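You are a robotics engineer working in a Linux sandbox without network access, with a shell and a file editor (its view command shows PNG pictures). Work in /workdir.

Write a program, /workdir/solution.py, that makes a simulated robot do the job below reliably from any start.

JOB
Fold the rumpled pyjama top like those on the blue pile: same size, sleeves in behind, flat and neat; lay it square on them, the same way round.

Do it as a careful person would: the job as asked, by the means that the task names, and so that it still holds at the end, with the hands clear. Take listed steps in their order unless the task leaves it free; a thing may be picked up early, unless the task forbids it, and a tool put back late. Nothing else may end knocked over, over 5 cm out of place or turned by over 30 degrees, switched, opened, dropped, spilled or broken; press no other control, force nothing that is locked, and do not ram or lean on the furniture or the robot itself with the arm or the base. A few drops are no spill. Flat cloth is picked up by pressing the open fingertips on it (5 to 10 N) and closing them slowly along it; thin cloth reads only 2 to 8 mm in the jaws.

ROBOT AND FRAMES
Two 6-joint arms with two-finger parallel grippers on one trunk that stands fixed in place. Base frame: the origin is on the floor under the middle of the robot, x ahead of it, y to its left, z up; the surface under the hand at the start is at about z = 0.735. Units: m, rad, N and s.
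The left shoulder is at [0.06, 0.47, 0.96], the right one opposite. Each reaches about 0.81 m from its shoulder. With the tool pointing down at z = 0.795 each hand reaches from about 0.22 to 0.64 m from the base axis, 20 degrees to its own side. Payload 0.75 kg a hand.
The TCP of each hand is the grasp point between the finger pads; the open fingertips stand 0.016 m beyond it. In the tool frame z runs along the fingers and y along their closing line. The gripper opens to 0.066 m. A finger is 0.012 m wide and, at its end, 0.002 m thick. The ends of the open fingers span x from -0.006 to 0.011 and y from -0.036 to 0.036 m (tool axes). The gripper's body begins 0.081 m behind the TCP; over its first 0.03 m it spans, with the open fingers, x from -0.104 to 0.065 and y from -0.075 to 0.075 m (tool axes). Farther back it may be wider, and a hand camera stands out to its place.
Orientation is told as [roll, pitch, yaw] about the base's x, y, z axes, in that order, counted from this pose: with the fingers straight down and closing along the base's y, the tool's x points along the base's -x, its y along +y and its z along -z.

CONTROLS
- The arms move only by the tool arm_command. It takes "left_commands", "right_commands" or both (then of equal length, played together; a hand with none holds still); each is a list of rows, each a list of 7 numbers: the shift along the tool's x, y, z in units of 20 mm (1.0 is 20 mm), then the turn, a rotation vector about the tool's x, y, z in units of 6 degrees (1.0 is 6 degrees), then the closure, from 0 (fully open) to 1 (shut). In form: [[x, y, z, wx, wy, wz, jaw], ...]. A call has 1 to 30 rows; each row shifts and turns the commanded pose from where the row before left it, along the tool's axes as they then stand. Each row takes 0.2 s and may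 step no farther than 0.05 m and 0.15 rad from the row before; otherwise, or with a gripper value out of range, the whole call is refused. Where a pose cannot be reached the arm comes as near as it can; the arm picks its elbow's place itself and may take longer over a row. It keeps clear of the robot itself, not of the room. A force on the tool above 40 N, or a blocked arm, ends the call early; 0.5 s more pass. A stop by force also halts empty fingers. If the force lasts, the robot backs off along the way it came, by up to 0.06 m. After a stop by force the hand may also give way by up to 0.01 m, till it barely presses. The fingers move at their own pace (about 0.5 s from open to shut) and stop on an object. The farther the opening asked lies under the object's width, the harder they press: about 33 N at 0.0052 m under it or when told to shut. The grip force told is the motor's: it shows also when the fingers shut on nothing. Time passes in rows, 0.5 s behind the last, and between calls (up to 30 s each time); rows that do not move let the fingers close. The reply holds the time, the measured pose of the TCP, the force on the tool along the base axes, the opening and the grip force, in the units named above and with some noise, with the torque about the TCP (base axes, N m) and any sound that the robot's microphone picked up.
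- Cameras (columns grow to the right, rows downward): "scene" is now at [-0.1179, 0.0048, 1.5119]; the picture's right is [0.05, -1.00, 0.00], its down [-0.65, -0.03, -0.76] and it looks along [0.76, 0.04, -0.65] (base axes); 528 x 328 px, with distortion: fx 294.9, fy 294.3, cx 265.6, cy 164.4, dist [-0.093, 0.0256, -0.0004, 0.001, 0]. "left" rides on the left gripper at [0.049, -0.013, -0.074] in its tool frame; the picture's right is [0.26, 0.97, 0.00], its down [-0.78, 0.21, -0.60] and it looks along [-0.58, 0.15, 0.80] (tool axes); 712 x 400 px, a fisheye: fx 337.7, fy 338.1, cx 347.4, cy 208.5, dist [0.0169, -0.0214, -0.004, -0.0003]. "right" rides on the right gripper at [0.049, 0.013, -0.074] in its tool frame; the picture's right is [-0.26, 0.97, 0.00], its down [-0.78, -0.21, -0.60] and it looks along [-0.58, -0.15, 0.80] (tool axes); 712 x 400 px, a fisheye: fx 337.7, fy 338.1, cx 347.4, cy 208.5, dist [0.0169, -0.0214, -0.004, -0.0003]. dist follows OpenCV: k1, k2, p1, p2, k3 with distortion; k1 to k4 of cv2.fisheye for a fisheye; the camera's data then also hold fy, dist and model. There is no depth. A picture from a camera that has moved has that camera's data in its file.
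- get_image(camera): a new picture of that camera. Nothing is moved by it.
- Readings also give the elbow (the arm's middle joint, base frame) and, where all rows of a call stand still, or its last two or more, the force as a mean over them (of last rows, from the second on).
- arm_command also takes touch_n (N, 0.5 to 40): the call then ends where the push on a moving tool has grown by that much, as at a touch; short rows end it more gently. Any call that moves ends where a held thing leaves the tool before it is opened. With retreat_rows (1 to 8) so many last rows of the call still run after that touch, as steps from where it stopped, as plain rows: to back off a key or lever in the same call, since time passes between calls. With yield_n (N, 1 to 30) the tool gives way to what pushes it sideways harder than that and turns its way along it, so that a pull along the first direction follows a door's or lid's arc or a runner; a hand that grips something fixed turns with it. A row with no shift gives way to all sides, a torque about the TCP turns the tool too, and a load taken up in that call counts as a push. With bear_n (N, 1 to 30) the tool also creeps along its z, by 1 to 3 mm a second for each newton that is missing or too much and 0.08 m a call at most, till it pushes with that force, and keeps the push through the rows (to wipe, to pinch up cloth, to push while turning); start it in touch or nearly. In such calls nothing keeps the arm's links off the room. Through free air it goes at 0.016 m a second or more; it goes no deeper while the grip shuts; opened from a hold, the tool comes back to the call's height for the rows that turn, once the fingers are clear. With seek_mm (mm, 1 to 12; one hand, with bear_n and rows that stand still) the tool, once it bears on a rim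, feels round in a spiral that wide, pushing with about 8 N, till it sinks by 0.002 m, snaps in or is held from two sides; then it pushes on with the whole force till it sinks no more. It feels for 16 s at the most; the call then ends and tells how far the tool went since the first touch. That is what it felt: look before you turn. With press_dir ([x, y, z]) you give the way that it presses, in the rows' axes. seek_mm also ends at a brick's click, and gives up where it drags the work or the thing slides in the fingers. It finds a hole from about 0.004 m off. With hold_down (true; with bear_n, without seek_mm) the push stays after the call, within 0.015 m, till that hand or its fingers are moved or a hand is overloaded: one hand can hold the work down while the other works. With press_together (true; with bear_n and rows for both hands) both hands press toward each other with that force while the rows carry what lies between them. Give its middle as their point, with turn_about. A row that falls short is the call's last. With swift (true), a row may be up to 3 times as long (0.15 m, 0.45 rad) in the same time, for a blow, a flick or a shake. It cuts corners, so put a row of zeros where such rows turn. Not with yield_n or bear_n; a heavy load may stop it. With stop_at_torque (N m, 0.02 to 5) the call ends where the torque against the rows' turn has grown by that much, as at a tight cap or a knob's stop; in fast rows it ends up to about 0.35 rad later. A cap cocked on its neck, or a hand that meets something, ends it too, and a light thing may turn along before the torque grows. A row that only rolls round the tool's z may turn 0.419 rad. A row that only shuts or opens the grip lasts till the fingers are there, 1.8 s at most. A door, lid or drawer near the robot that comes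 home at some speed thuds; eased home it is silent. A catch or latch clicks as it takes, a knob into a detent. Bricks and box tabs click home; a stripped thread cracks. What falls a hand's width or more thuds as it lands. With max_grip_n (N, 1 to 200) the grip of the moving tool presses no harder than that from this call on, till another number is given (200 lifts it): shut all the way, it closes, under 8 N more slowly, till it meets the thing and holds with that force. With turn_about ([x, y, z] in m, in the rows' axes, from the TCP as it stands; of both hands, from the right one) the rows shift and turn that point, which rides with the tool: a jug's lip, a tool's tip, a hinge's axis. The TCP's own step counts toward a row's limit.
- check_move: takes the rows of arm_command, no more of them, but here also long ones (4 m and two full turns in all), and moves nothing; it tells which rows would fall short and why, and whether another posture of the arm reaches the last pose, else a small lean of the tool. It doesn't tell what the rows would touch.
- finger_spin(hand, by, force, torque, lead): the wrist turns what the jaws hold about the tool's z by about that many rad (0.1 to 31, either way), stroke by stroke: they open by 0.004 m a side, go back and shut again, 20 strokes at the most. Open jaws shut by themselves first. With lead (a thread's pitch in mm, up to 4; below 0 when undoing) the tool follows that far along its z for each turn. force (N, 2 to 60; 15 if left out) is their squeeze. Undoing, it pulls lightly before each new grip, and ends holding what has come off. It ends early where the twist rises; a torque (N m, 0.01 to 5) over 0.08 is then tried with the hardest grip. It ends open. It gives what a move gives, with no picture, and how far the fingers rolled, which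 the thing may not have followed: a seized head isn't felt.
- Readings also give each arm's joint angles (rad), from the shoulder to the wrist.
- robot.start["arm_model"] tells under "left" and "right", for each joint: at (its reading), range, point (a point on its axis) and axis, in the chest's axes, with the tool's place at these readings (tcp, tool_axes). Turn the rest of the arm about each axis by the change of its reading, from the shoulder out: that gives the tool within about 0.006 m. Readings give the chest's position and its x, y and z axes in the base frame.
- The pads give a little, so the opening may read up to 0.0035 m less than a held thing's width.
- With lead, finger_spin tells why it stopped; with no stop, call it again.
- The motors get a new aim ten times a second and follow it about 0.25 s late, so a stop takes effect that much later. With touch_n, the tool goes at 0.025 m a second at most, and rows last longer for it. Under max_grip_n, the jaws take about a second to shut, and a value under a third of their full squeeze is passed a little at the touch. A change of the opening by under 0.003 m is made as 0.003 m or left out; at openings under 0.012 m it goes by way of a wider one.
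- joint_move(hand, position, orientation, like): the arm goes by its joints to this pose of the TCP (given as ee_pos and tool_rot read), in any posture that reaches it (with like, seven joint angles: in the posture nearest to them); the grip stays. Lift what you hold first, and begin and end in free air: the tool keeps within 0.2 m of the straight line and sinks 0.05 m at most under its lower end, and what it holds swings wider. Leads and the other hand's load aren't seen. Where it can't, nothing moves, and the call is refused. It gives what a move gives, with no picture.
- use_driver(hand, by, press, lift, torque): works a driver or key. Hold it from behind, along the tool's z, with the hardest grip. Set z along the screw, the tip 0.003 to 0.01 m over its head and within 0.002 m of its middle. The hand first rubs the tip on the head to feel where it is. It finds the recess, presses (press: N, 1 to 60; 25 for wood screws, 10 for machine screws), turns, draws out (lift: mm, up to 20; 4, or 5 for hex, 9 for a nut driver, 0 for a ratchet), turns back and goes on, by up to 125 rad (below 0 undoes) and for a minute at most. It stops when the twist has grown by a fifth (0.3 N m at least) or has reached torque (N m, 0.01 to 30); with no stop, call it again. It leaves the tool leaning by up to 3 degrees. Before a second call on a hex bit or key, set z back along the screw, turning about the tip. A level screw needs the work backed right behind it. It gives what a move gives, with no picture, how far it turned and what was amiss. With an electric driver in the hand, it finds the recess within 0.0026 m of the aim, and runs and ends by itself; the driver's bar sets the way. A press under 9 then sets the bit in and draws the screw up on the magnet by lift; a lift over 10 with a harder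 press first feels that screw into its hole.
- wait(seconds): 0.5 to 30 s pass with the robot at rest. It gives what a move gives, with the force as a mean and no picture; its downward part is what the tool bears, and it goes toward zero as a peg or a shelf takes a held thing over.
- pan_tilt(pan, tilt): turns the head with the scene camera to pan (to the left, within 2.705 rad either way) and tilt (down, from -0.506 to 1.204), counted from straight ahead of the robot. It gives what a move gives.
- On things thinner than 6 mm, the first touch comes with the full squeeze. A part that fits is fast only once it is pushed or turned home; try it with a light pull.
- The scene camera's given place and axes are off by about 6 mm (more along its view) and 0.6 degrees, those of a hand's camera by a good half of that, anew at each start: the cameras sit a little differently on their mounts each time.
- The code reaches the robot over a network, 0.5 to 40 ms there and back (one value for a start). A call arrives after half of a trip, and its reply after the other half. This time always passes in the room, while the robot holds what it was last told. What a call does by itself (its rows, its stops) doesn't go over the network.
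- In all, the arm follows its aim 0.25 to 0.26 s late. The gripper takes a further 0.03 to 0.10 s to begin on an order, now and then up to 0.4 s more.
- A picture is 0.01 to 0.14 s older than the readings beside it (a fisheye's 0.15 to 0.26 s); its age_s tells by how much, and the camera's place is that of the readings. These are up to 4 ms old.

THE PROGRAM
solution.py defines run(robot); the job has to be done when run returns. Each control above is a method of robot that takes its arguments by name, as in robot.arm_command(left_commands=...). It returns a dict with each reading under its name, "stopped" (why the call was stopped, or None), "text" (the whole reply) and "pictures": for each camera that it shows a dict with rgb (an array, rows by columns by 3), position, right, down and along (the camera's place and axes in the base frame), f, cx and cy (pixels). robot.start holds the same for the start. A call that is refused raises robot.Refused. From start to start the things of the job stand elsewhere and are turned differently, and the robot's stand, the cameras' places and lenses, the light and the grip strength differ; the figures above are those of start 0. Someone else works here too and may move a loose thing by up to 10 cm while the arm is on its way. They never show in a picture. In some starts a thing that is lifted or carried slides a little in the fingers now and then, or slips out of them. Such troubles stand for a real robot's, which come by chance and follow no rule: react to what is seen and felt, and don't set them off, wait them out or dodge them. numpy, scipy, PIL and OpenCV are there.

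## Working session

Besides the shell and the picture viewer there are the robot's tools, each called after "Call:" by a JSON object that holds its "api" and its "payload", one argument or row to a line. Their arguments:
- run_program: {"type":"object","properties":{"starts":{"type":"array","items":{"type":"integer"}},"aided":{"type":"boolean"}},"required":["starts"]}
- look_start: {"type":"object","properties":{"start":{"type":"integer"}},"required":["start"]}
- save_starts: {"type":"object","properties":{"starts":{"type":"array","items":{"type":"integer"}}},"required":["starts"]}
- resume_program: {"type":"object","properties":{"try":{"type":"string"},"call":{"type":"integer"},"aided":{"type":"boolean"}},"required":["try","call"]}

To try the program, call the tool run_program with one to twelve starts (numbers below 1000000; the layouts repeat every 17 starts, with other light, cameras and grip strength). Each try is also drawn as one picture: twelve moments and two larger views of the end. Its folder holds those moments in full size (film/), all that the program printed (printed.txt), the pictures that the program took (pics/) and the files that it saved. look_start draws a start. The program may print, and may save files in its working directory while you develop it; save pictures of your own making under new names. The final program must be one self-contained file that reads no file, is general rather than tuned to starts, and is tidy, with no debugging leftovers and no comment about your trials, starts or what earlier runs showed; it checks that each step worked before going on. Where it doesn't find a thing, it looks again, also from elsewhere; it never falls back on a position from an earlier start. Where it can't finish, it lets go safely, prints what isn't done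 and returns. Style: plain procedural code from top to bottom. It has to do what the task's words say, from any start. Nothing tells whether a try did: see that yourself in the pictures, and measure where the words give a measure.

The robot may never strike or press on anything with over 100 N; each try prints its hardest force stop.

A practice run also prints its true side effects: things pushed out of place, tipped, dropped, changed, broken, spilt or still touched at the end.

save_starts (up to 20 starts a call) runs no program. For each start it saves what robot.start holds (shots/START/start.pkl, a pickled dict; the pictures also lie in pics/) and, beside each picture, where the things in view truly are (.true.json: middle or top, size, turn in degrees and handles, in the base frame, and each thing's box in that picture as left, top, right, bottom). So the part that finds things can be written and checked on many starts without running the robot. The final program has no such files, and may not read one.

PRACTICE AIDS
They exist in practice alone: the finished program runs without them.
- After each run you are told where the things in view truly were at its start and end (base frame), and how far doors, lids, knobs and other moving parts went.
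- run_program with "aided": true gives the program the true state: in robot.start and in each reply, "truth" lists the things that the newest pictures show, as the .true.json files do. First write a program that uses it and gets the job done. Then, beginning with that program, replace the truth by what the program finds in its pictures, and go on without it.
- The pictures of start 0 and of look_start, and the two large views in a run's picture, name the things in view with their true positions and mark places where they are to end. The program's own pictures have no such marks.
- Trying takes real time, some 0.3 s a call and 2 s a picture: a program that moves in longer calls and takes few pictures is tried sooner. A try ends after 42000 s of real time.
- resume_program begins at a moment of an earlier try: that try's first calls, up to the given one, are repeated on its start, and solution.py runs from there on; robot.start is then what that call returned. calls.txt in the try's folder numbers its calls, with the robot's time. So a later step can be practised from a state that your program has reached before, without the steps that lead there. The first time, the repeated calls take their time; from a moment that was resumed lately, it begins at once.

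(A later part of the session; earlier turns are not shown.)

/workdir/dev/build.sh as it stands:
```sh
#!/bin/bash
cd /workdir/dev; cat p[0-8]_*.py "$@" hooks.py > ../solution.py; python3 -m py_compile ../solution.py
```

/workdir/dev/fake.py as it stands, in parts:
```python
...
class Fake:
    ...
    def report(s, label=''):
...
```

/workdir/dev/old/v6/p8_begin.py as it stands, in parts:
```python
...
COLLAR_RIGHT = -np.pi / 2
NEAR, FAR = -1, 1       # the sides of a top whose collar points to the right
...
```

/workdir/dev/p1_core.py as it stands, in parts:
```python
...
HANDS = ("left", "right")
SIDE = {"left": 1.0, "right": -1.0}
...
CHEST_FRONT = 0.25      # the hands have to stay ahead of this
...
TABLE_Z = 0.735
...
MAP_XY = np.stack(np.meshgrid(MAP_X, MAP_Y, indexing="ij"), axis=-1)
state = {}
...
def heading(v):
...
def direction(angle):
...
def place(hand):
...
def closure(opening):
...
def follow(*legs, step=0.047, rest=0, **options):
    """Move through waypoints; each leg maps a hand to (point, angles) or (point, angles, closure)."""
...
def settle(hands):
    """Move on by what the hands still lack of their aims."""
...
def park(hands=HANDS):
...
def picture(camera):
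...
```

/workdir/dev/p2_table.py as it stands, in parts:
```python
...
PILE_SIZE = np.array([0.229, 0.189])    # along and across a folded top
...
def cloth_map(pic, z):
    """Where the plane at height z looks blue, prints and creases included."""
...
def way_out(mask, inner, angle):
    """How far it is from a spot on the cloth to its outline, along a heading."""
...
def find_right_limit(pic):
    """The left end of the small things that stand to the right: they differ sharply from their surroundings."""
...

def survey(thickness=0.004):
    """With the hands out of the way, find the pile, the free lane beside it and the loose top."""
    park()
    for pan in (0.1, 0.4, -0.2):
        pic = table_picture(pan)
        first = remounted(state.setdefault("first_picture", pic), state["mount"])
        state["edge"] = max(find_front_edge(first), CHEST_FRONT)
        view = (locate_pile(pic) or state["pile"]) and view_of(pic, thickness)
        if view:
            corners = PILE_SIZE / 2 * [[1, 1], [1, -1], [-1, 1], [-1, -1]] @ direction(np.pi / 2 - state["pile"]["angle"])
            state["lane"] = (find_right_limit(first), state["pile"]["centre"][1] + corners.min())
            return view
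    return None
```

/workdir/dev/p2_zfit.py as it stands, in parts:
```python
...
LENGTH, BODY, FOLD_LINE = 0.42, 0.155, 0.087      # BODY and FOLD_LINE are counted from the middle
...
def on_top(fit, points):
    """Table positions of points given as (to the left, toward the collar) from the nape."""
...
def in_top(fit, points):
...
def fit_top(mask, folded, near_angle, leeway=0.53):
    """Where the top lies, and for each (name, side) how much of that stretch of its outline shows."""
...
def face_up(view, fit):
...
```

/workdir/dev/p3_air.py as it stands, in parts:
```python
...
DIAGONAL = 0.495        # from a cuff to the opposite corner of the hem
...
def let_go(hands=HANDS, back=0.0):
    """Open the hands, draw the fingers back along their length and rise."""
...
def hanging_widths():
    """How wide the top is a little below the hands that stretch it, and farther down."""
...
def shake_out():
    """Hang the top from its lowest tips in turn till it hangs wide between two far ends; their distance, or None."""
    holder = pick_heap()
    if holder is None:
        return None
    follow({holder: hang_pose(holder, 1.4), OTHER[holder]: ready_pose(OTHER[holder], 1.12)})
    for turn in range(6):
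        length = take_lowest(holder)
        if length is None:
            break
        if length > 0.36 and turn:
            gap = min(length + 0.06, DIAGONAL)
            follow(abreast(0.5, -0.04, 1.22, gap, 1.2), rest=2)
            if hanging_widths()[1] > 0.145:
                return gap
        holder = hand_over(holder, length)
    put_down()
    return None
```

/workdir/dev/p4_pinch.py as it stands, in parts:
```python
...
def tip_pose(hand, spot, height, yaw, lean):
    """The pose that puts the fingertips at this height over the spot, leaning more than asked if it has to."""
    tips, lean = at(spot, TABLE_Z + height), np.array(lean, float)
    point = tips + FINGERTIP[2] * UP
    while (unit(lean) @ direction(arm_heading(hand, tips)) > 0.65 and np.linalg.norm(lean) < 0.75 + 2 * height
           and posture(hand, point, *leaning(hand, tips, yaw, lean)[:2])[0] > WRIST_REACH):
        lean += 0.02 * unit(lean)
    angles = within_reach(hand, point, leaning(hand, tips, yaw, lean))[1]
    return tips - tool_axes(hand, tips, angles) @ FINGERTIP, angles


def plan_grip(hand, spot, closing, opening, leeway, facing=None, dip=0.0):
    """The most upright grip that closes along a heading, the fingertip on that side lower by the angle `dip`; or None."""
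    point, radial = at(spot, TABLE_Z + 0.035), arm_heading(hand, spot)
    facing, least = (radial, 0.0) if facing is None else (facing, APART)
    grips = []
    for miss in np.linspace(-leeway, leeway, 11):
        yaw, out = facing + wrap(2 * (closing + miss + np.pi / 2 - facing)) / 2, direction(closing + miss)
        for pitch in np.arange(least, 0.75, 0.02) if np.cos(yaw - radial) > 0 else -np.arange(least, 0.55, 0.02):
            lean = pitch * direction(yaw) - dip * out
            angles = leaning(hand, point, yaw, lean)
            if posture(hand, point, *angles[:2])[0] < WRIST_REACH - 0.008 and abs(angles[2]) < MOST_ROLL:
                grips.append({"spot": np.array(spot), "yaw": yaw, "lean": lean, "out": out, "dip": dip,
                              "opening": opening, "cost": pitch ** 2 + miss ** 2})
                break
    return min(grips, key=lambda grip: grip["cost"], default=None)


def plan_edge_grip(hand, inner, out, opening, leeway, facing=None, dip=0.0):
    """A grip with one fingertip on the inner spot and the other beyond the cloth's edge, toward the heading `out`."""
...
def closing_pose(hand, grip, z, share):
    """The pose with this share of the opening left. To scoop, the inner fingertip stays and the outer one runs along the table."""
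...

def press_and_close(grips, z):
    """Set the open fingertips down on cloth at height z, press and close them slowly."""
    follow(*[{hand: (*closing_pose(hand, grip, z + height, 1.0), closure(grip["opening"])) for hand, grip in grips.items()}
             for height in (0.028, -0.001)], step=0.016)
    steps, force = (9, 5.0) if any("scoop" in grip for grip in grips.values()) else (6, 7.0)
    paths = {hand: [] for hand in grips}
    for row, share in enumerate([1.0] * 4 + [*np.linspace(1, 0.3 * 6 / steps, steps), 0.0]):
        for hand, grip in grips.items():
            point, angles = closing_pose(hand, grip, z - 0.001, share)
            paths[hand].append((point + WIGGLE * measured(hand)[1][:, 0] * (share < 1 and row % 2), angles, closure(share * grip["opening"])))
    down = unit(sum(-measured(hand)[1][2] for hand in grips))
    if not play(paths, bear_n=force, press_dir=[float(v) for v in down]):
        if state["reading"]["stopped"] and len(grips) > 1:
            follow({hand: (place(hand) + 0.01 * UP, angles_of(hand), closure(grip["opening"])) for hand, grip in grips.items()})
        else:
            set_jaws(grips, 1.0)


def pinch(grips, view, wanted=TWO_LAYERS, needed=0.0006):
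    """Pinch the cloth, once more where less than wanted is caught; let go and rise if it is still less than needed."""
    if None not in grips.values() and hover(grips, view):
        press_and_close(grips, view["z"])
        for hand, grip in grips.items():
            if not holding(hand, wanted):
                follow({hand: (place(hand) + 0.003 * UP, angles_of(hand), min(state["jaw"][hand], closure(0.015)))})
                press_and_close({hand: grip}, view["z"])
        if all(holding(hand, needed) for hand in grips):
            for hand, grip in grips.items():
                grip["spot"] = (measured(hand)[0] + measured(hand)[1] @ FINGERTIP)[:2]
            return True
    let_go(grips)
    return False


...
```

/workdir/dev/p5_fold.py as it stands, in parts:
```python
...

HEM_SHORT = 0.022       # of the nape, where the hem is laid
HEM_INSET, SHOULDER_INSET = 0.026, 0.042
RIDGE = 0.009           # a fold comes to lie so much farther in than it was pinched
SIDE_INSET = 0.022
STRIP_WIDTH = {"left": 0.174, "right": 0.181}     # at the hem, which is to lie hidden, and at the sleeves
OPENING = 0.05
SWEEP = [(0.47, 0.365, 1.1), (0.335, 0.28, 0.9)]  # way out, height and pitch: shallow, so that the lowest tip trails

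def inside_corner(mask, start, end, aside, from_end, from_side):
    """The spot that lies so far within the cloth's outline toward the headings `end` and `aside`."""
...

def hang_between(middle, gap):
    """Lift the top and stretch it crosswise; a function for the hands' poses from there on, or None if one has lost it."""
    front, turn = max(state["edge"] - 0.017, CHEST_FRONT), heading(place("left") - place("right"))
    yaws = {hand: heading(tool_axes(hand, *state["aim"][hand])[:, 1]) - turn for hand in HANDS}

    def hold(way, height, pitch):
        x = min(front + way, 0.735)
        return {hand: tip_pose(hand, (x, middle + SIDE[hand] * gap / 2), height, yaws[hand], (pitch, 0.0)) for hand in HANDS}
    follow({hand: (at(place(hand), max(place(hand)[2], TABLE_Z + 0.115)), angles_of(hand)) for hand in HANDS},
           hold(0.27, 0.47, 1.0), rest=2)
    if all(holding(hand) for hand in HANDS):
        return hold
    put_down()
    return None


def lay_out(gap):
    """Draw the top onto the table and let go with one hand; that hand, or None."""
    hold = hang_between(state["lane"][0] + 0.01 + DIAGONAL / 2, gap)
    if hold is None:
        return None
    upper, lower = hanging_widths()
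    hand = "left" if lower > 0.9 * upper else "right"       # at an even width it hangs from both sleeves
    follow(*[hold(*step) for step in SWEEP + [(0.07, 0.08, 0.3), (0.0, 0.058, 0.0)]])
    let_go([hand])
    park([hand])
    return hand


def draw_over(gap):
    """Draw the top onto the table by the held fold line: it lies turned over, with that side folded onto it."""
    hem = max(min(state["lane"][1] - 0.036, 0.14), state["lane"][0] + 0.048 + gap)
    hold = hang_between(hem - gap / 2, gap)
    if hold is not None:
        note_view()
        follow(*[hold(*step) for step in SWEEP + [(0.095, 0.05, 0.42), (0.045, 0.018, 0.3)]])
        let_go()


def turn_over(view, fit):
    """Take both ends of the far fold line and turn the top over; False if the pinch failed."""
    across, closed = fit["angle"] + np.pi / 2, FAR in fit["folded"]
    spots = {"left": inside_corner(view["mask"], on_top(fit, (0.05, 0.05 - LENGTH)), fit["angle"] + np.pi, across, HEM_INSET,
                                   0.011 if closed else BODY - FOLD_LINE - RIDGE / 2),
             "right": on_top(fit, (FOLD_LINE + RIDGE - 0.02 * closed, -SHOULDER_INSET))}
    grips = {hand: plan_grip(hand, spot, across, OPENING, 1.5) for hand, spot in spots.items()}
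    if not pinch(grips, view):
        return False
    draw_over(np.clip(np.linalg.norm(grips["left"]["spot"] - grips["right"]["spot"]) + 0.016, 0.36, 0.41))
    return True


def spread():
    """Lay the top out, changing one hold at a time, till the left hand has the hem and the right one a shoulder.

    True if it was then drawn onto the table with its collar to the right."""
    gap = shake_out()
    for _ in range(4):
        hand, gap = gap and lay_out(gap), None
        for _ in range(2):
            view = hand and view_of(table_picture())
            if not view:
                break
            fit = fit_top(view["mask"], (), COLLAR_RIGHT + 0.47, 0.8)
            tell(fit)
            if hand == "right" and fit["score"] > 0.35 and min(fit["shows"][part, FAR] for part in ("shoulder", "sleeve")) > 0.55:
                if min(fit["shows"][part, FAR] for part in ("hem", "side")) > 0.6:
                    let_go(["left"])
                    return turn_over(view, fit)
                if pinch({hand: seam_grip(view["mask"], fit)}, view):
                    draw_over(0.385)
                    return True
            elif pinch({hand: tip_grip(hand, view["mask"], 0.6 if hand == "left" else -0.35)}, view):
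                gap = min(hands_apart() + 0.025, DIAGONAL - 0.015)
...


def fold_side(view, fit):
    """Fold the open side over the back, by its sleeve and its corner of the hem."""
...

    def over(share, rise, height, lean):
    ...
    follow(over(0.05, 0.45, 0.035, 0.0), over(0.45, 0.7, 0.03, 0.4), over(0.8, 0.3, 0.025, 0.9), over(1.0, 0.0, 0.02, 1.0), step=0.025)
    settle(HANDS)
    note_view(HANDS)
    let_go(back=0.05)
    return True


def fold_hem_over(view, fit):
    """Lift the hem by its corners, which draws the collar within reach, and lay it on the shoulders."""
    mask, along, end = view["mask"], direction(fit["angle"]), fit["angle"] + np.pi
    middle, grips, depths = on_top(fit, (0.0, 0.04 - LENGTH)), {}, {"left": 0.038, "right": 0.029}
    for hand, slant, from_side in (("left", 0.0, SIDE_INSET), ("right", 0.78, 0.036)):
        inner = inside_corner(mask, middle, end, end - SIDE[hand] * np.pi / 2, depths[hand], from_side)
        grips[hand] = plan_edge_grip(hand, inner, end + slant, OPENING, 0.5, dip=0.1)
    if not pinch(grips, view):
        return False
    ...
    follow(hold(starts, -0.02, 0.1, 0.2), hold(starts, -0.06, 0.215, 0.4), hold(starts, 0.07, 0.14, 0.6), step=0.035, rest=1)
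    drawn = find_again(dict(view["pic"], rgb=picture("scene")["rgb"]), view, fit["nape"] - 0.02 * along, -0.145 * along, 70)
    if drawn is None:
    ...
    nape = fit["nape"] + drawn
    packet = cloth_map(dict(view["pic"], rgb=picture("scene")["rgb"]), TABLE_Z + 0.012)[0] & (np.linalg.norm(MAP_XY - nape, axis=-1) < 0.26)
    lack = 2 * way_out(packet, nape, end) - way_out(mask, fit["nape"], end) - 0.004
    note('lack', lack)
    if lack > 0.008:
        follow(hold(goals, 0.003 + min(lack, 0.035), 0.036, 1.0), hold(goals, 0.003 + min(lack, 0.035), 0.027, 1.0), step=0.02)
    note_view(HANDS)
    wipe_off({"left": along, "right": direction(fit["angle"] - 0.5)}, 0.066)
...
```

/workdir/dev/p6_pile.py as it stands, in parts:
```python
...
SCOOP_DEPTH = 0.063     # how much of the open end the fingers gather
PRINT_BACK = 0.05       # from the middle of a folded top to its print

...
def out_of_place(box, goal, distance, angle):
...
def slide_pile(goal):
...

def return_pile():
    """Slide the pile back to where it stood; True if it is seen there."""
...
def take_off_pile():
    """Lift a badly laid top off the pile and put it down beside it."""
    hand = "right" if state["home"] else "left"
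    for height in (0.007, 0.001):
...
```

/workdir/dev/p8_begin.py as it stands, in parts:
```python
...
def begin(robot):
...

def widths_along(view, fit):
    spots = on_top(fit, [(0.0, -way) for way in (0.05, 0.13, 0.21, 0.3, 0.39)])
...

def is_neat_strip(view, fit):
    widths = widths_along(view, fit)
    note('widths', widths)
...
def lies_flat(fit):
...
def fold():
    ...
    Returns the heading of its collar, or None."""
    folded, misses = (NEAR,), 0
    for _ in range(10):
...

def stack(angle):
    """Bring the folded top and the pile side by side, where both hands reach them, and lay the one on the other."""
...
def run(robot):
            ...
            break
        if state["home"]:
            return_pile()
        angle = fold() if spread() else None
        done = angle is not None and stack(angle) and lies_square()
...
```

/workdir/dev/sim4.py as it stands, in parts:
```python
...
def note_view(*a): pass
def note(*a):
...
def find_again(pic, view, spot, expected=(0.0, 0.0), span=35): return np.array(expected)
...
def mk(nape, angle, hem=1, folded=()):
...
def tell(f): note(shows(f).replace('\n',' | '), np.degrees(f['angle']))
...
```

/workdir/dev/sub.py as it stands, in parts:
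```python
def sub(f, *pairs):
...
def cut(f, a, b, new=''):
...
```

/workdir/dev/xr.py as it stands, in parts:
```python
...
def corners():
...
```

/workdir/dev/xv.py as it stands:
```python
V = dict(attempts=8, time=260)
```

```bash
cd /workdir/dev; mkdir -p old/v13; cp p[0-8]_*.py old/v13/; cat sub.py; cat sim4.py | head -60; cat > /tmp/e.py <<'EOF'
from sub import *
sub('p3_air.py', ("hanging_widths()[1] > 0.145", "hanging_widths()[1] > 0.08"))
sub('p4_pinch.py',
 ("np.arange(least, 0.75, 0.02)", "np.arange(least, 0.81, 0.02)"),
 ("np.linalg.norm(lean) < 0.75 + 2 * height", "np.linalg.norm(lean) < 0.8 + 2 * height"),
 ('''def press_and_close(grips, z):
    """Set the open fingertips down on cloth at height z, press and close them slowly."""
    follow(*[{hand: (*closing_pose(hand, grip, z + height, 1.0), closure(grip["opening"])) for hand, grip in grips.items()}
             for height in (0.028, -0.001)], step=0.016)
    steps, force = (9, 5.0) if any("scoop" in grip for grip in grips.values()) else (6, 7.0)
''', '''def scooping(grips):
    return any("scoop" in grip for grip in grips.values())


def set_down(grips, z):
    """Set the open fingertips down on cloth at height z."""
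    follow(*[{hand: (*closing_pose(hand, grip, z + height, 1.0), closure(grip["opening"])) for hand, grip in grips.items()}
             for height in (0.028, -0.001)], step=0.016)


def press_and_close(grips, z):
    """Press the fingertips on the cloth and close them slowly."""
    steps, force = (9, 5.0) if scooping(grips) else (6, 7.0)
'''),
 ('''        press_and_close(grips, view["z"])
        for hand, grip in grips.items():
''', '''        set_down(grips, view["z"])
        for some in [{hand: grip} for hand, grip in grips.items()] if scooping(grips) else [grips]:
            press_and_close(some, view["z"])
        for hand, grip in grips.items():
'''),
 ('''                press_and_close({hand: grip}, view["z"])
''', '''                set_down({hand: grip}, view["z"])
                press_and_close({hand: grip}, view["z"])
'''))
sub('p2_table.py', ('''def survey(thickness=0.004):''', '''def second_look(view):
    """A new picture from where the view was taken, to be laid over it."""
    return dict(view["pic"], rgb=picture("scene")["rgb"])


def right_end(pile):
    return pile["centre"][1] - PILE_SIZE / 2 @ np.abs(direction(np.pi / 2 - pile["angle"]))


def survey(thickness=0.004):'''),
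 ('''            corners = PILE_SIZE / 2 * [[1, 1], [1, -1], [-1, 1], [-1, -1]] @ direction(np.pi / 2 - state["pile"]["angle"])
            state["lane"] = (find_right_limit(first), state["pile"]["centre"][1] + corners.min())
''', '''            state["lane"] = (find_right_limit(first), right_end(state["pile"]))
'''))
sub('p5_fold.py',
 ("HEM_SHORT = 0.022 ", "HEM_SHORT = 0.027 "),
 ('''def hang_between(middle, gap):
    """Lift the top and stretch it crosswise; a function for the hands' poses from there on, or None if one has lost it."""
    front, turn = max(state["edge"] - 0.017, CHEST_FRONT), heading(place("left") - place("right"))
''', '''def hang_between(front, middle, gap):
    """Lift the top and stretch it crosswise; a function for the hands' poses from there on, or None if one has lost it."""
    turn = heading(place("left") - place("right"))
'''),
 ('''hang_between(state["lane"][0] + 0.01 + DIAGONAL / 2, gap)''', '''hang_between(state["edge"] + 0.008, state["lane"][0] + 0.01 + DIAGONAL / 2, gap)'''),
 ("[(0.07, 0.08, 0.3), (0.0, 0.058, 0.0)]", "[(0.07, 0.08, 0.3), (0.0, 0.058, 0.0), (0.035, 0.05, 0.0)]"),
 ('''    hem = max(min(state["lane"][1] - 0.036, 0.14), state["lane"][0] + 0.048 + gap)
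    hold = hang_between(hem - gap / 2, gap)
''', '''    hem = max(min(state["lane"][1] - 0.036, 0.125), state["lane"][0] + 0.035 + gap)
    hold = hang_between(max(state["edge"] - 0.04, CHEST_FRONT), hem - gap / 2, gap)
'''),
 ('''    across, closed = fit["angle"] + np.pi / 2, FAR in fit["folded"]
    spots = {"left": inside_corner(view["mask"], on_top(fit, (0.05, 0.05 - LENGTH)), fit["angle"] + np.pi, across, HEM_INSET,
                                   0.011 if closed else BODY - FOLD_LINE - RIDGE / 2),
             "right": on_top(fit, (FOLD_LINE + RIDGE - 0.02 * closed, -SHOULDER_INSET))}
''', '''    across, end = fit["angle"] + np.pi / 2, fit["angle"] + np.pi
    spots = {"left": inside_corner(view["mask"], on_top(fit, (0.05, 0.05 - LENGTH)), end, across, HEM_INSET, BODY - FOLD_LINE - RIDGE / 2),
             "right": on_top(fit, (FOLD_LINE + RIDGE, -SHOULDER_INSET))}
'''),
 ('''for part in ("shoulder", "sleeve")) > 0.55:
                if min(fit["shows"][part, FAR] for part in ("hem", "side")) > 0.6:''',
  '''for part in ("shoulder", "sleeve", "side")) > 0.5:
                if fit["shows"]["hem", FAR] > 0.7:'''),
 ('''    settle(HANDS)
    note_view(HANDS)
    let_go(back=0.05)
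''', '''    settle(HANDS)
    strip = cloth_map(second_look(view), TABLE_Z + 0.012)[0] & (np.abs(in_top(fit, MAP_XY)[..., 0]) < 0.16)
    excess = np.median(widths_along(strip, fit, (0.19, 0.23, 0.27))) - HELD_WIDTH
    note('excess', excess)
    if excess > 0.003:
        radius = {"left": radius["left"] + min(excess, 0.025) / 2, "right": radius["right"] + min(excess, 0.025)}
        follow(over(1.0, 0.0, 0.028, 1.0), over(1.0, 0.0, 0.02, 1.0), step=0.02)
    note_view(HANDS)
    let_go(back=0.05)
'''),
 ('''def fold_side(view, fit):''', '''def widths_along(mask, fit, ways):
    """How wide the top lies, so far below its nape."""
    spots = on_top(fit, [(0.0, -way) for way in ways])
    return np.array([sum(way_out(mask, spot, fit["angle"] + side * np.pi / 2) for side in (NEAR, FAR)) for spot in spots])


def fold_side(view, fit):'''),
 ('''OPENING = 0.05
''', '''HELD_WIDTH = 0.166      # the same while the hands still draw the fold tight
OPENING = 0.05
'''),
 ('''    middle, grips, depths = on_top(fit, (0.0, 0.04 - LENGTH)), {}, {"left": 0.038, "right": 0.029}
    for hand, slant, from_side in (("left", 0.0, SIDE_INSET), ("right", 0.78, 0.036)):
        inner = inside_corner(mask, middle, end, end - SIDE[hand] * np.pi / 2, depths[hand], from_side)
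        grips[hand] = plan_edge_grip(hand, inner, end + slant, OPENING, 0.5, dip=0.1)
''', '''    middle, grips, depths = on_top(fit, (0.0, 0.04 - LENGTH)), {}, {}
    for hand, slant, from_end, from_side in (("left", 0.0, 0.038, SIDE_INSET), ("right", 0.78, 0.029, 0.036)):
        for depths[hand] in from_end + np.arange(0, 0.03, 0.004):
            inner = inside_corner(mask, middle, end, end - SIDE[hand] * np.pi / 2, depths[hand], from_side)
            grips[hand] = plan_edge_grip(hand, inner, end + slant, OPENING, 0.5, dip=0.1)
            if grips[hand]:
                break
'''),
 ('''find_again(dict(view["pic"], rgb=picture("scene")["rgb"]), view''', '''find_again(second_look(view), view'''),
 ('''cloth_map(dict(view["pic"], rgb=picture("scene")["rgb"]), TABLE_Z''', '''cloth_map(second_look(view), TABLE_Z'''),
 ('''way_out(mask, fit["nape"], end) - 0.004
    note('lack', lack)
    if lack > 0.008:
        follow(hold(goals, 0.003 + min(lack, 0.035), 0.036, 1.0), hold(goals, 0.003 + min(lack, 0.035), 0.027, 1.0), step=0.02)
''', '''way_out(mask, fit["nape"], end) - 0.01
    note('lack', lack)
    if abs(lack) > 0.008:
        follow(*[hold(goals, 0.003 + np.clip(lack, -0.02, 0.035), height, 1.0) for height in (0.036, 0.027)], step=0.02)
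'''))
cut('p8_begin.py', 'def widths_along', 'def is_neat_strip', '')
sub('p8_begin.py', ("widths = widths_along(view, fit)", 'widths = widths_along(view["mask"], fit, (0.05, 0.13, 0.21, 0.3, 0.39))'))
cut('p8_begin.py', '    folded, misses = (NEAR,), 0', 'def stack', '''    steps = []
    for _ in range(7):
        view = survey()
        if view is None:
            break
        fit = fit_top(view["mask"], (NEAR, FAR) if fold_side in steps else (NEAR,), COLLAR_RIGHT)
        tell(fit)
        if fold_side in steps:
            step = is_neat_strip(view, fit) and fold_hem_over
        elif lies_flat(fit) and not face_up(view, fit):
            step = fold_side
        else:
            step = len(steps) < 4 and fit["score"] > 0.5 and fit["shows"]["shoulder", FAR] > 0.5 and turn_over
        if not step:
            break
        if step(view, fit):
            steps.append(step)
        if fold_hem_over in steps:
            return fit["angle"]
    return None


''')
sub('p8_begin.py', ('''        if state["home"]:
            return_pile()
''', '''        make_room()
'''))
sub('p6_pile.py', ('''def return_pile():''', '''def make_room():
    """Slide the pile to where it stood, or so much farther to the left as the spread top needs."""
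    for _ in range(3):
        if survey(0.02) is None:
            return
        home = state["home"] or state["pile"]
        lack = LANE_WIDTH - (right_end(home) - state["lane"][0])
        goal = dict(home, centre=home["centre"] + [0.0, max(lack, 0.0)])
        if not out_of_place(state["pile"], goal, 0.05, 0.4) or slide_pile(goal):
            return


def return_pile():'''),
 ('''PRINT_BACK = 0.05 ''', '''LANE_WIDTH = 0.53       # the room for spreading and folding
PRINT_BACK = 0.05 '''),
 ('''hand = "right" if state["home"] else "left"''', '''hand = "right" if state["pile"]["centre"][1] < 0.2 else "left"'''))
EOF
PYTHONPATH=. python3 /tmp/e.py; ./build.sh xt.py xv.py; python3 undef.py; sed -n 10,50p p8_begin.py
```

```text
def sub(f, *pairs):
    f = '/workdir/dev/' + f; s = open(f).read()
    for a, b in pairs:
        assert s.count(a) == 1, (f, s.count(a), a)
        s = s.replace(a, b)
    open(f, 'w').write(s)
def cut(f, a, b, new=''):
    f = '/workdir/dev/' + f; s = open(f).read(); i = s.index(a); j = s.index(b, i) if b else len(s)
    open(f, 'w').write(s[:i] + new + s[j:])
exec(open('/workdir/dev/tst.py').read()); exec(open('/workdir/dev/fake.py').read())
exec(open('/workdir/dev/xv.py').read())
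def note_view(*a): pass
def note(*a):
    if VERB: print('   ', *a)
def find_again(pic, view, spot, expected=(0.0, 0.0), span=35): return np.array(expected)
def add_sighting(*a): pass
def poly(fit, folded):
    im = np.zeros(MAP_XY.shape[:2], np.uint8)
    cv2.fillPoly(im, [cellxy(on_top(fit, [(s * a, b) for s in (1, -1) for (a, b), _ in half_shape(s, folded)[::s]]))], 1); return (im > 0) & (MAP_XY[..., 0] > state['edge'])
def mk(nape, angle, hem=1, folded=()):
    fit = dict(nape=np.array(nape), angle=np.radians(angle), scale=np.ones(2), folded=folded, shows={('hem', 1): hem, ('hem', -1): hem})
    return dict(mask=poly(fit, folded), pic={}, z=0.738), fit
def holding(*a): return True
_pg = plan_grip
def plan_grip(*a, **k):
    g = _pg(*a, **k)
    if VERB: print('   grip', a[0], a[1], 'r', np.linalg.norm(a[1]-SHOULDER[a[0]][:2]).round(3), None if g is None else (round(np.degrees(g['yaw'])), g['lean'], round(np.degrees(heading(g['out'])))), 'closing', round(np.degrees(a[2])))
    return g
VERB = len(sys.argv) > 1
def tell(f): note(shows(f).replace('\n',' | '), np.degrees(f['angle']))
for edge, lane in ((0.25, (-0.268, 0.16)), (0.30, (-0.22, 0.3))):
    R = Fake(); begin(R); state.update(edge=edge, lane=lane); park(); R.trace = []
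    dy = lane[0] + 0.268
    seq = [((0.46, 0.13 + dy), 39, False), ((0.22, -0.01 + dy), 180, True), ((0.46, -0.15 + dy), -39, False)]
    def shake_out():
        follow(abreast(0.5, -0.04, 1.22, 0.495, 1.2)); R.trace = []; return 0.495
    def hanging_widths(): R.report("hang"); return (1, 1.0 * seq[0][2])
    def view_of(pic):
        R.report('lay'); n, a, _ = seq.pop(0); return mk(n, a)[0]
    print(spread()); R.report('end')
unused ['ticket']
        aim_as_measured(hand)
    for camera, pic in robot.start["pictures"].items():
        learn_table_colour(dict(pic, camera=camera))


def is_neat_strip(view, fit):
    widths = widths_along(view["mask"], fit, (0.05, 0.13, 0.21, 0.3, 0.39))
    note('widths', widths)
    return fit["score"] > 0.66 and widths[:3].min() > 0.16 and widths.min() > 0.145 and widths.max() < 0.2


def lies_flat(fit):
    return (fit["score"] > 0.72 and fit["scale"][1] > 0.955
            and all(share > (0.3 if name == "sleeve" else 0.55) for (name, _), share in fit["shows"].items()))


def fold():
    """Turn the spread top till it lies face down with one side folded in, fold in the other side and then the hem.

    Returns the heading of its collar, or None."""
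    steps = []
    for _ in range(7):
        view = survey()
        if view is None:
            break
        fit = fit_top(view["mask"], (NEAR, FAR) if fold_side in steps else (NEAR,), COLLAR_RIGHT)
        tell(fit)
        if fold_side in steps:
            step = is_neat_strip(view, fit) and fold_hem_over
        elif lies_flat(fit) and not face_up(view, fit):
            step = fold_side
        else:
            step = len(steps) < 4 and fit["score"] > 0.5 and fit["shows"]["shoulder", FAR] > 0.5 and turn_over
        if not step:
            break
        if step(view, fit):
            steps.append(step)
        if fold_hem_over in steps:
            return fit["angle"]
    return None
```

```bash
cd /workdir/dev; cat > /tmp/e.py <<'EOF'
from sub import *
sub('p5_fold.py', ('''        for depths[hand] in from_end + np.arange(0, 0.03, 0.004):
            inner = inside_corner(mask, middle, end, end - SIDE[hand] * np.pi / 2, depths[hand], from_side)
            grips[hand] = plan_edge_grip(hand, inner, end + slant, OPENING, 0.5, dip=0.1)
''', '''        for depth in from_end + np.arange(0, 0.03, 0.004):
            inner = inside_corner(mask, middle, end, end - SIDE[hand] * np.pi / 2, depth, from_side)
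            grips[hand], depths[hand] = plan_edge_grip(hand, inner, end + slant, OPENING, 0.5, dip=0.1), depth
'''))
EOF
PYTHONPATH=. python3 /tmp/e.py
head -21 sim4.py > sim5.py; cat >> sim5.py <<'EOF'
def second_look(v): return v
def cloth_map(v, z): return v['mask'], None
for edge, lane in ((0.25, (-0.268, 0.26)), (0.30, (-0.22, 0.3))):
    R = Fake(); begin(R); state.update(edge=edge, lane=lane); park(); R.trace = []
    y = lane[0] + 0.0; x = max(edge - 0.04, 0.25) + 0.125
    for ang in (-84, -95):
        v, f = mk((x, y), ang, folded=(NEAR,)); print(turn_over(v, f)); R.report('turn'); park(); R.trace = []
        print(fold_side(v, f)); R.report('side'); park(); R.trace = []
        v, f = mk((x + 0.02, y), ang, folded=(NEAR, FAR)); print(fold_hem_over(v, f)); R.report('hem'); park(); R.trace = []
EOF
python3 sim5.py v 2>&1 | cut -c1-200
```

```text
   grip left [0.426 0.134] r 0.497 (-84, array([ 0., -0.]), 6) closing 6
   grip right [ 0.466 -0.216] r 0.479 (96, array([-0.,  0.]), 6) closing 6
True
turn                       t 20.4 elbow=0.498l@2.5 q5=0.405r@13.9 q4=1.520l@13.9 q6=1.124r@7.5 low=0.089l@13.9 wall=0.557l@2.5 q2=2.144l@2.5
   grip left [0.475 0.146] r 0.527 (-84, array([ 0., -0.]), 6) closing 6
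   grip right [ 0.589 -0.135] r 0.626 (75, array([0.089, 0.328]), -15) closing -8
    radius {'left': np.float64(0.02983206499567892), 'right': np.float64(0.10627532896395858)}
    excess 0.07686639341909193
True
side                       t 39.3 elbow=0.491l@23.9 q5=0.442r@31.6 q4=0.987r@35.5 q6=0.997r@31.6 low=0.054r@31.6 wall=0.561l@23.9 q2=2.125l@23.9
   grip left [0.418 0.144] r 0.484 (6, array([ 0.01 , -0.099]), 96) closing 96
   grip right [0.283 0.131] r 0.641 (56, array([0.282, 0.245]), 146) closing 141
    drawn [-0.015  0.144] {'left': array([ 0.444, -0.052]), 'right': array([ 0.317, -0.074])}
    lack 0.08733489089998665
True
hem                        t 61.9 elbow=0.543r@43.4 q5=0.282r@58.9 q4=0.263r@51.7 q6=1.765r@56.9 low=0.056l@58.9 wall=0.570l@43.4 q2=2.181r@43.4
   grip left [0.5   0.116] r 0.565 (-95, array([-0.,  0.]), -5) closing -5
   grip right [ 0.474 -0.235] r 0.477 (85, array([0., 0.]), -5) closing -5
True
turn                       t 83.7 elbow=0.491l@65.8 q5=0.417r@77.2 q4=1.466l@77.2 q6=0.985l@65.8 low=0.093l@77.2 wall=0.560l@65.8 q2=2.143r@65.8
   grip left [0.552 0.118] r 0.605 (-88, array([ 0.007, -0.22 ]), 2) closing -5
   grip right [ 0.612 -0.178] r 0.624 (71, array([0.106, 0.302]), -19) closing -19
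    radius {'left': np.float64(0.03317085476414647), 'right': np.float64(0.10821505358247674)}
    excess 0.07717085476414645
True
side                       t 103.3 elbow=0.484l@87.2 q5=0.528l@99.5 q4=0.827r@99.5 q6=1.053l@92.2 low=0.059r@94.9 wall=0.561l@87.2 q2=2.104l@87.2
   grip left [0.496 0.132] r 0.552 (-5, array([-0.009, -0.1  ]), 85) closing 85
   grip right [0.361 0.145] r 0.685 (51, array([0.467, 0.42 ]), 141) closing 130
Traceback (most recent call last):
  File "/workdir/dev/sim5.py", line 30, in <module>
    v, f = mk((x + 0.02, y), ang, folded=(NEAR, FAR)); print(fold_hem_over(v, f)); R.report('hem'); park(); R.trace = []
                                                             ~~~~~~~~~~~~~^^^^^^
  File "/workdir/dev/p5_fold.py", line 168, in fold_hem_over
    follow(hold(starts, -0.02, 0.1, 0.2), hold(starts, -0.06, 0.215, 0.4), hold(starts, 0.07, 0.14, 0.6), step=0.035, rest=1)
    ~~~~~~^^^^^^^^^^^^^^^^^^^^^^^^^^^^^^^^^^^^^^^^^^^^^^^^^^^^^^^^^^^^^^^^^^^^^^^^^^^^^^^^^^^^^^^^^^^^^^^^^^^^^^^^^^^^^^^^^^^
  File "/workdir/dev/p1_core.py", line 214, in follow
    return play({hand: path + path[-1:] * rest for hand, path in paths.items()}, **options)
  File "/workdir/dev/p1_core.py", line 179, in play
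    reply = state["reading"] = state["robot"].arm_command(**commands, **options)
                               ~~~~~~~~~~~~~~~~~~~~~~~~~~^^^^^^^^^^^^^^^^^^^^^^^
  File "<string>", line 24, in arm_command
AssertionError
```

```bash
cd /workdir/dev; cat fake.py
```

```text
"""Kinematic stand-in for the robot: checks rows, reach and timing offline."""
import pickle, numpy as np
from scipy.spatial.transform import Rotation
DOWN = np.diag([-1.0, 1.0, -1.0])
class Fake:
    class Refused(Exception): pass
    def __init__(s, start=0):
        s.start = pickle.load(open(f'/workdir/shots/{start}/start.pkl', 'rb'))
        s.r = dict(s.start); s.t = 0
        s.P = {h: (np.array(s.start[h + '_ee_pos']), Rotation.from_euler('xyz', s.start[h + '_tool_rot']).as_matrix() @ DOWN) for h in ('left', 'right')}
        s.trace = []
    def arm_command(s, **k):
        for h in s.P:
            rows = k.get(h + '_commands')
            if not rows: continue
            assert len(rows) <= 30
            p, R = s.P[h]
            for r in rows:
                d, w = np.array(r[:3]) * 0.02, np.array(r[3:6]) * np.radians(6)
                f = 3 if k.get('swift') else 1
                assert np.linalg.norm(d) <= 0.05 * f and np.linalg.norm(w) <= 0.15 * f and 0 <= r[6] <= 1, (d, w, r)
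                p = p + R @ d; R = R @ Rotation.from_rotvec(w).as_matrix()
                sh = np.array([0.06, 0.47 if h == 'left' else -0.47, 0.96])
                assert np.linalg.norm(p - 0.2 * R[:, 2] - sh) < 0.595
                w = p - 0.2 * R[:, 2] - sh; d = np.linalg.norm(w); el = np.arcsin(w[2] / d); al = np.arccos(d / 0.606)
                u = w[:2] / np.linalg.norm(w[:2])
                elbow = sh + 0.306 * np.append(u * np.cos(el + al), np.sin(el + al))
                fore = (w + sh - elbow) / np.linalg.norm(w + sh - elbow)
                n = np.array([-u[1], u[0], 0]); dn = np.cross(n, fore); t = R[:, 2]
                q4 = np.arctan2(t @ np.cross(fore, dn), t @ dn); n2 = Rotation.from_rotvec(q4 * fore).apply(n)
                q6 = np.arctan2(np.cross(n2, R[:, 1]) @ t, n2 @ R[:, 1])
                box = np.array([[x, y, z] for x in (-0.115, 0.065) for y in (-0.075, 0.075) for z in (-0.081, -0.13)]) @ R.T + p
                s.trace.append(dict(h=h, t=round(s.t, 1), p=p, elbow=abs(elbow[1]), q5=np.arccos(fore @ t), q4=abs(q4), q6=abs(q6), low=box[:, 2].min() - 0.735, wall=box[:, 1].max(), d=d, q2=el + al))
            s.P[h] = p, R; n = len(rows)
            s.r[h + '_ee_pos'] = list(p); s.r[h + '_tool_rot'] = list(Rotation.from_matrix(R @ DOWN).as_euler('xyz'))
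            s.r[h + '_width'] = max(0.003, 0.066 * (1 - rows[-1][6]))
        s.t += 0.2 * n + 0.5
        s.r.update(t=s.t, stopped=None, text='')
        return dict(s.r)
    def pan_tilt(s, **k): s.t += 1; return dict(s.r)
    def get_image(s, camera): return dict(s.r, pictures=s.start['pictures'])
    def report(s, label=''):
        out = []
        for k, f in (('elbow', max), ('q5', min), ('q4', max), ('q6', max), ('low', min), ('wall', max), ('q2', max)):
            if s.trace:
                r = f(s.trace, key=lambda r: r[k]); out.append(f"{k}={r[k]:.3f}{r['h'][0]}@{r['t']}")
        print(label.ljust(26), 't', round(s.t, 1), *out); s.trace = []
```

```bash
cd /workdir/dev; sed -i 's/< 0.595/< 0.604/' fake.py; python3 sim5.py v 2>&1 | cut -c1-200 | tail -36 | grep -v "radius\|excess\|drawn\|lack\|True"; echo "V = dict(attempts=8, time=280)" > xv.py; ./build.sh xt.py xv.py; python3 undef.py
```

```text
hem                        t 125.9 elbow=0.535r@107.0 q5=0.320l@122.9 q4=0.456r@115.3 q6=1.980r@120.9 low=0.032l@122.9 wall=0.568l@107.0 q2=2.173r@107.0
   grip left [0.436 0.182] r 0.474 (-84, array([ 0., -0.]), 6) closing 6
   grip right [ 0.476 -0.168] r 0.514 (96, array([-0.,  0.]), 6) closing 6
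turn                       t 20.0 elbow=0.493l@2.5 q5=0.490l@13.9 q4=1.154l@13.9 q6=1.054r@7.5 low=0.089l@13.9 wall=0.562l@2.5 q2=2.144l@2.5
   grip left [0.485 0.194] r 0.507 (-84, array([ 0., -0.]), 6) closing 6
   grip right [ 0.599 -0.087] r 0.661 (68, array([0.203, 0.5  ]), -22) closing -8
side                       t 39.6 elbow=0.486l@23.5 q5=0.527r@31.4 q4=0.814r@35.8 q6=0.968r@31.4 low=0.049r@31.4 wall=0.563l@23.5 q2=2.121l@23.5
   grip left [0.428 0.192] r 0.461 (6, array([ 0.01 , -0.099]), 96) closing 96
   grip right [0.315 0.182] r 0.7 (62, array([0.406, 0.555]), 152) closing 141
hem                        t 62.8 elbow=0.544r@43.9 q5=0.366r@59.8 q4=0.450r@52.4 q6=1.860r@57.8 low=0.038r@49.7 wall=0.574l@43.9 q2=2.188r@43.9
   grip left [0.51  0.164] r 0.544 (-95, array([-0.,  0.]), -5) closing -5
   grip right [ 0.484 -0.187] r 0.51 (85, array([0., 0.]), -5) closing -5
turn                       t 84.2 elbow=0.488r@66.5 q5=0.507r@77.9 q4=1.150l@77.9 q6=1.067l@66.5 low=0.092l@77.9 wall=0.561l@66.5 q2=2.117r@66.5
   grip left [0.562 0.166] r 0.587 (-95, array([-0.007, -0.08 ]), -5) closing -5
   grip right [ 0.622 -0.13 ] r 0.657 (64, array([0.221, 0.449]), -26) closing -19
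side                       t 103.3 elbow=0.483l@87.7 q5=0.439l@99.5 q4=0.730r@99.5 q6=1.160l@92.9 low=0.054r@95.6 wall=0.561l@87.7 q2=2.094r@87.7
   grip left [0.506 0.18 ] r 0.532 (-5, array([-0.009, -0.1  ]), 85) closing 85
   grip right [0.371 0.193] r 0.733 None closing 130
   grip right [0.371 0.19 ] r 0.729 None closing 130
   grip right [0.371 0.186] r 0.725 None closing 130
   grip right [0.37  0.182] r 0.722 (68, array([0.388, 0.707]), 158) closing 130
hem                        t 126.9 elbow=0.534r@107.2 q5=0.217r@113.0 q4=0.200r@113.0 q6=2.336r@121.9 low=0.018r@113.0 wall=0.573l@107.2 q2=2.182r@107.2
unused ['ticket']
```

Call:
{"api": "run_program", "payload": {
  "starts": [55,58,56,63,51,54],
  "aided": true
}}

```text
start 55: the program ran to its end; ended at 501 s after 310 calls; force stops 1, the hardest at 40 N; side effects: none; picture: runs/041_start55/film.png
truly, at the start (base frame, m): rumpled pyjama top middle [0.501, 0.026, 0.757], its own corners (two of the hem, then the upper outer ends) [[0.445, 0.025, 0.738], [0.507, 0.03, 0.737], [0.506, -0.044, 0.736], [0.506, 0.149, 0.737]], the middle of its top edge [0.557, 0.04, 0.737], 22% lying open; slatted drainer middle [0.37, -0.305, 0.744], turned 0.0 degrees; folded pyjama top middle [0.461, 0.38, 0.766], turned -104.0 degrees; folded pyjama top middle [0.471, 0.38, 0.745], turned -107.0 degrees; pink soap middle [0.37, -0.42, 0.747], turned 0.0 degrees
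truly, at the end (base frame, m): rumpled pyjama top middle [0.439, 0.383, 0.791], its own corners (two of the hem, then the upper outer ends) [[0.533, 0.411, 0.785], [0.519, 0.357, 0.786], [0.48, 0.402, 0.781], [0.435, 0.324, 0.796]], the middle of its top edge [0.533, 0.352, 0.784], 25% lying open; soap dish middle [0.37, -0.545, 0.75], turned 0.0 degrees; pink soap middle [0.37, -0.42, 0.747], turned 0.0 degrees; soap lid middle [0.37, -0.67, 0.759], turned 0.0 degrees; slatted drainer middle [0.37, -0.305, 0.744], turned 0.0 degrees; folded pyjama top middle [0.458, 0.379, 0.766], turned -111.0 degrees; folded pyjama top middle [0.468, 0.382, 0.745], turned -113.0 degrees

start 58: the program ran to its end; ended at 421 s after 322 calls; force stops 0; side effects: none; picture: runs/041_start58/film.png
truly, at the start (base frame, m): rumpled pyjama top middle [0.516, 0.121, 0.757], its own corners (two of the hem, then the upper outer ends) [[0.462, 0.107, 0.738], [0.521, 0.126, 0.737], [0.537, 0.054, 0.736], [0.494, 0.242, 0.737]], the middle of its top edge [0.567, 0.147, 0.737], 22% lying open; slatted drainer middle [0.37, -0.305, 0.744], turned 0.0 degrees; folded pyjama top middle [0.552, 0.409, 0.766], turned -83.0 degrees; folded pyjama top middle [0.564, 0.418, 0.745], turned -86.0 degrees; pink soap middle [0.37, -0.42, 0.747], turned 0.0 degrees
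truly, at the end (base frame, m): rumpled pyjama top middle [0.475, 0.008, 0.766], its own corners (two of the hem, then the upper outer ends) [[0.464, 0.041, 0.825], [0.385, -0.051, 0.744], [0.522, 0.02, 0.736], [0.486, 0.008, 0.746]], the middle of its top edge [0.445, 0.095, 0.74], 19% lying open; soap dish middle [0.37, -0.545, 0.75], turned 0.0 degrees; pink soap middle [0.37, -0.42, 0.747], turned 0.0 degrees; soap lid middle [0.37, -0.67, 0.759], turned 0.0 degrees; slatted drainer middle [0.37, -0.305, 0.744], turned 0.0 degrees; folded pyjama top middle [0.552, 0.409, 0.766], turned -83.0 degrees; folded pyjama top middle [0.564, 0.418, 0.745], turned -86.0 degrees
Not done: the top does not lie neatly folded on the pile.

start 56: the program ran to its end; ended at 240 s after 150 calls; force stops 0; side effects: none; picture: runs/041_start56/film.png
truly, at the start (base frame, m): rumpled pyjama top middle [0.477, 0.055, 0.757], its own corners (two of the hem, then the upper outer ends) [[0.44, 0.014, 0.738], [0.478, 0.062, 0.737], [0.531, 0.012, 0.736], [0.39, 0.143, 0.737]], the middle of its top edge [0.505, 0.106, 0.737], 22% lying open; slatted drainer middle [0.32, -0.355, 0.744], turned 0.0 degrees; folded pyjama top middle [0.475, 0.272, 0.766], turned -67.0 degrees; folded pyjama top middle [0.482, 0.28, 0.745], turned -70.0 degrees; pink soap middle [0.32, -0.47, 0.747], turned 0.0 degrees
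truly, at the end (base frame, m): rumpled pyjama top middle [0.466, 0.256, 0.791], its own corners (two of the hem, then the upper outer ends) [[0.529, 0.338, 0.793], [0.56, 0.265, 0.788], [0.46, 0.289, 0.782], [0.502, 0.245, 0.792]], the middle of its top edge [0.559, 0.291, 0.789], 26% lying open; pink soap middle [0.32, -0.47, 0.747], turned 0.0 degrees; soap dish middle [0.32, -0.595, 0.75], turned 0.0 degrees; slatted drainer middle [0.32, -0.355, 0.744], turned 0.0 degrees; soap lid middle [0.32, -0.72, 0.759], turned 0.0 degrees; folded pyjama top middle [0.482, 0.257, 0.766], turned -69.0 degrees; folded pyjama top middle [0.49, 0.265, 0.745], turned -72.0 degrees

start 63: the program ran to its end; ended at 247 s after 153 calls; force stops 0; side effects: none; picture: runs/041_start63/film.png
truly, at the start (base frame, m): rumpled pyjama top middle [0.452, -0.024, 0.757], its own corners (two of the hem, then the upper outer ends) [[0.404, -0.053, 0.738], [0.455, -0.018, 0.737], [0.492, -0.081, 0.736], [0.395, 0.085, 0.736]], the middle of its top edge [0.493, 0.017, 0.737], 22% lying open; slatted drainer middle [0.32, -0.355, 0.744], turned 0.0 degrees; folded pyjama top middle [0.488, 0.314, 0.766], turned -116.0 degrees; folded pyjama top middle [0.497, 0.318, 0.745], turned -119.0 degrees; pink soap middle [0.32, -0.47, 0.747], turned 0.0 degrees
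truly, at the end (base frame, m): rumpled pyjama top middle [0.471, 0.317, 0.793], its own corners (two of the hem, then the upper outer ends) [[0.559, 0.296, 0.784], [0.548, 0.256, 0.788], [0.476, 0.373, 0.803], [0.494, 0.275, 0.798]], the middle of its top edge [0.508, 0.263, 0.813], 23% lying open; pink soap middle [0.32, -0.47, 0.747], turned 0.0 degrees; soap dish middle [0.32, -0.595, 0.75], turned 0.0 degrees; slatted drainer middle [0.32, -0.355, 0.744], turned 0.0 degrees; soap lid middle [0.32, -0.72, 0.759], turned 0.0 degrees; folded pyjama top middle [0.48, 0.302, 0.766], turned -116.0 degrees; folded pyjama top middle [0.488, 0.305, 0.745], turned -118.0 degrees

start 51: the program ran to its end; ended at 230 s after 148 calls; force stops 0; side effects: none; picture: runs/041_start51/film.png
truly, at the start (base frame, m): rumpled pyjama top middle [0.494, 0.036, 0.757], its own corners (two of the hem, then the upper outer ends) [[0.439, 0.031, 0.738], [0.5, 0.04, 0.737], [0.504, -0.033, 0.736], [0.492, 0.159, 0.737]], the middle of its top edge [0.549, 0.054, 0.737], 22% lying open; folded pyjama top middle [0.391, 0.321, 0.766], turned -93.0 degrees; folded pyjama top middle [0.401, 0.321, 0.745], turned -95.0 degrees; slatted drainer middle [0.32, -0.355, 0.744], turned 0.0 degrees
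truly, at the end (base frame, m): rumpled pyjama top middle [0.348, 0.319, 0.792], its own corners (two of the hem, then the upper outer ends) [[0.449, 0.367, 0.781], [0.427, 0.285, 0.785], [0.359, 0.36, 0.795], [0.382, 0.28, 0.791]], the middle of its top edge [0.452, 0.313, 0.787], 25% lying open; pink soap middle [0.32, -0.47, 0.747], turned 0.0 degrees; soap dish middle [0.32, -0.595, 0.75], turned 0.0 degrees; slatted drainer middle [0.32, -0.355, 0.744], turned 0.0 degrees; folded pyjama top middle [0.387, 0.307, 0.766], turned -95.0 degrees; soap lid middle [0.32, -0.72, 0.759], turned 0.0 degrees; folded pyjama top middle [0.397, 0.305, 0.745], turned -98.0 degrees
Not done: the pile is not seen back in its place.

start 54: the program ran to its end; ended at 402 s after 250 calls; force stops 0; side effects: none; picture: runs/041_start54/film.png
truly, at the start (base frame, m): rumpled pyjama top middle [0.435, 0.043, 0.757], its own corners (two of the hem, then the upper outer ends) [[0.379, 0.04, 0.738], [0.441, 0.047, 0.737], [0.442, -0.027, 0.736], [0.436, 0.166, 0.737]], the middle of its top edge [0.49, 0.059, 0.737], 22% lying open; folded pyjama top middle [0.432, 0.344, 0.766], turned -86.0 degrees; folded pyjama top middle [0.444, 0.35, 0.745], turned -89.0 degrees; slatted drainer middle [0.32, -0.355, 0.744], turned 0.0 degrees
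truly, at the end (base frame, m): rumpled pyjama top middle [0.382, -0.076, 0.742], its own corners (two of the hem, then the upper outer ends) [[0.324, 0.155, 0.742], [0.488, 0.132, 0.737], [0.464, -0.168, 0.736], [0.395, -0.179, 0.747]], the middle of its top edge [0.359, -0.269, 0.737], 66% lying open; pink soap middle [0.32, -0.47, 0.747], turned 0.0 degrees; soap dish middle [0.32, -0.595, 0.75], turned 0.0 degrees; slatted drainer middle [0.32, -0.355, 0.744], turned 0.0 degrees; folded pyjama top middle [0.434, 0.365, 0.766], turned -81.0 degrees; soap lid middle [0.32, -0.72, 0.759], turned 0.0 degrees; folded pyjama top middle [0.445, 0.376, 0.745], turned -84.0 degrees
Not done: the top does not lie neatly folded on the pile.
```

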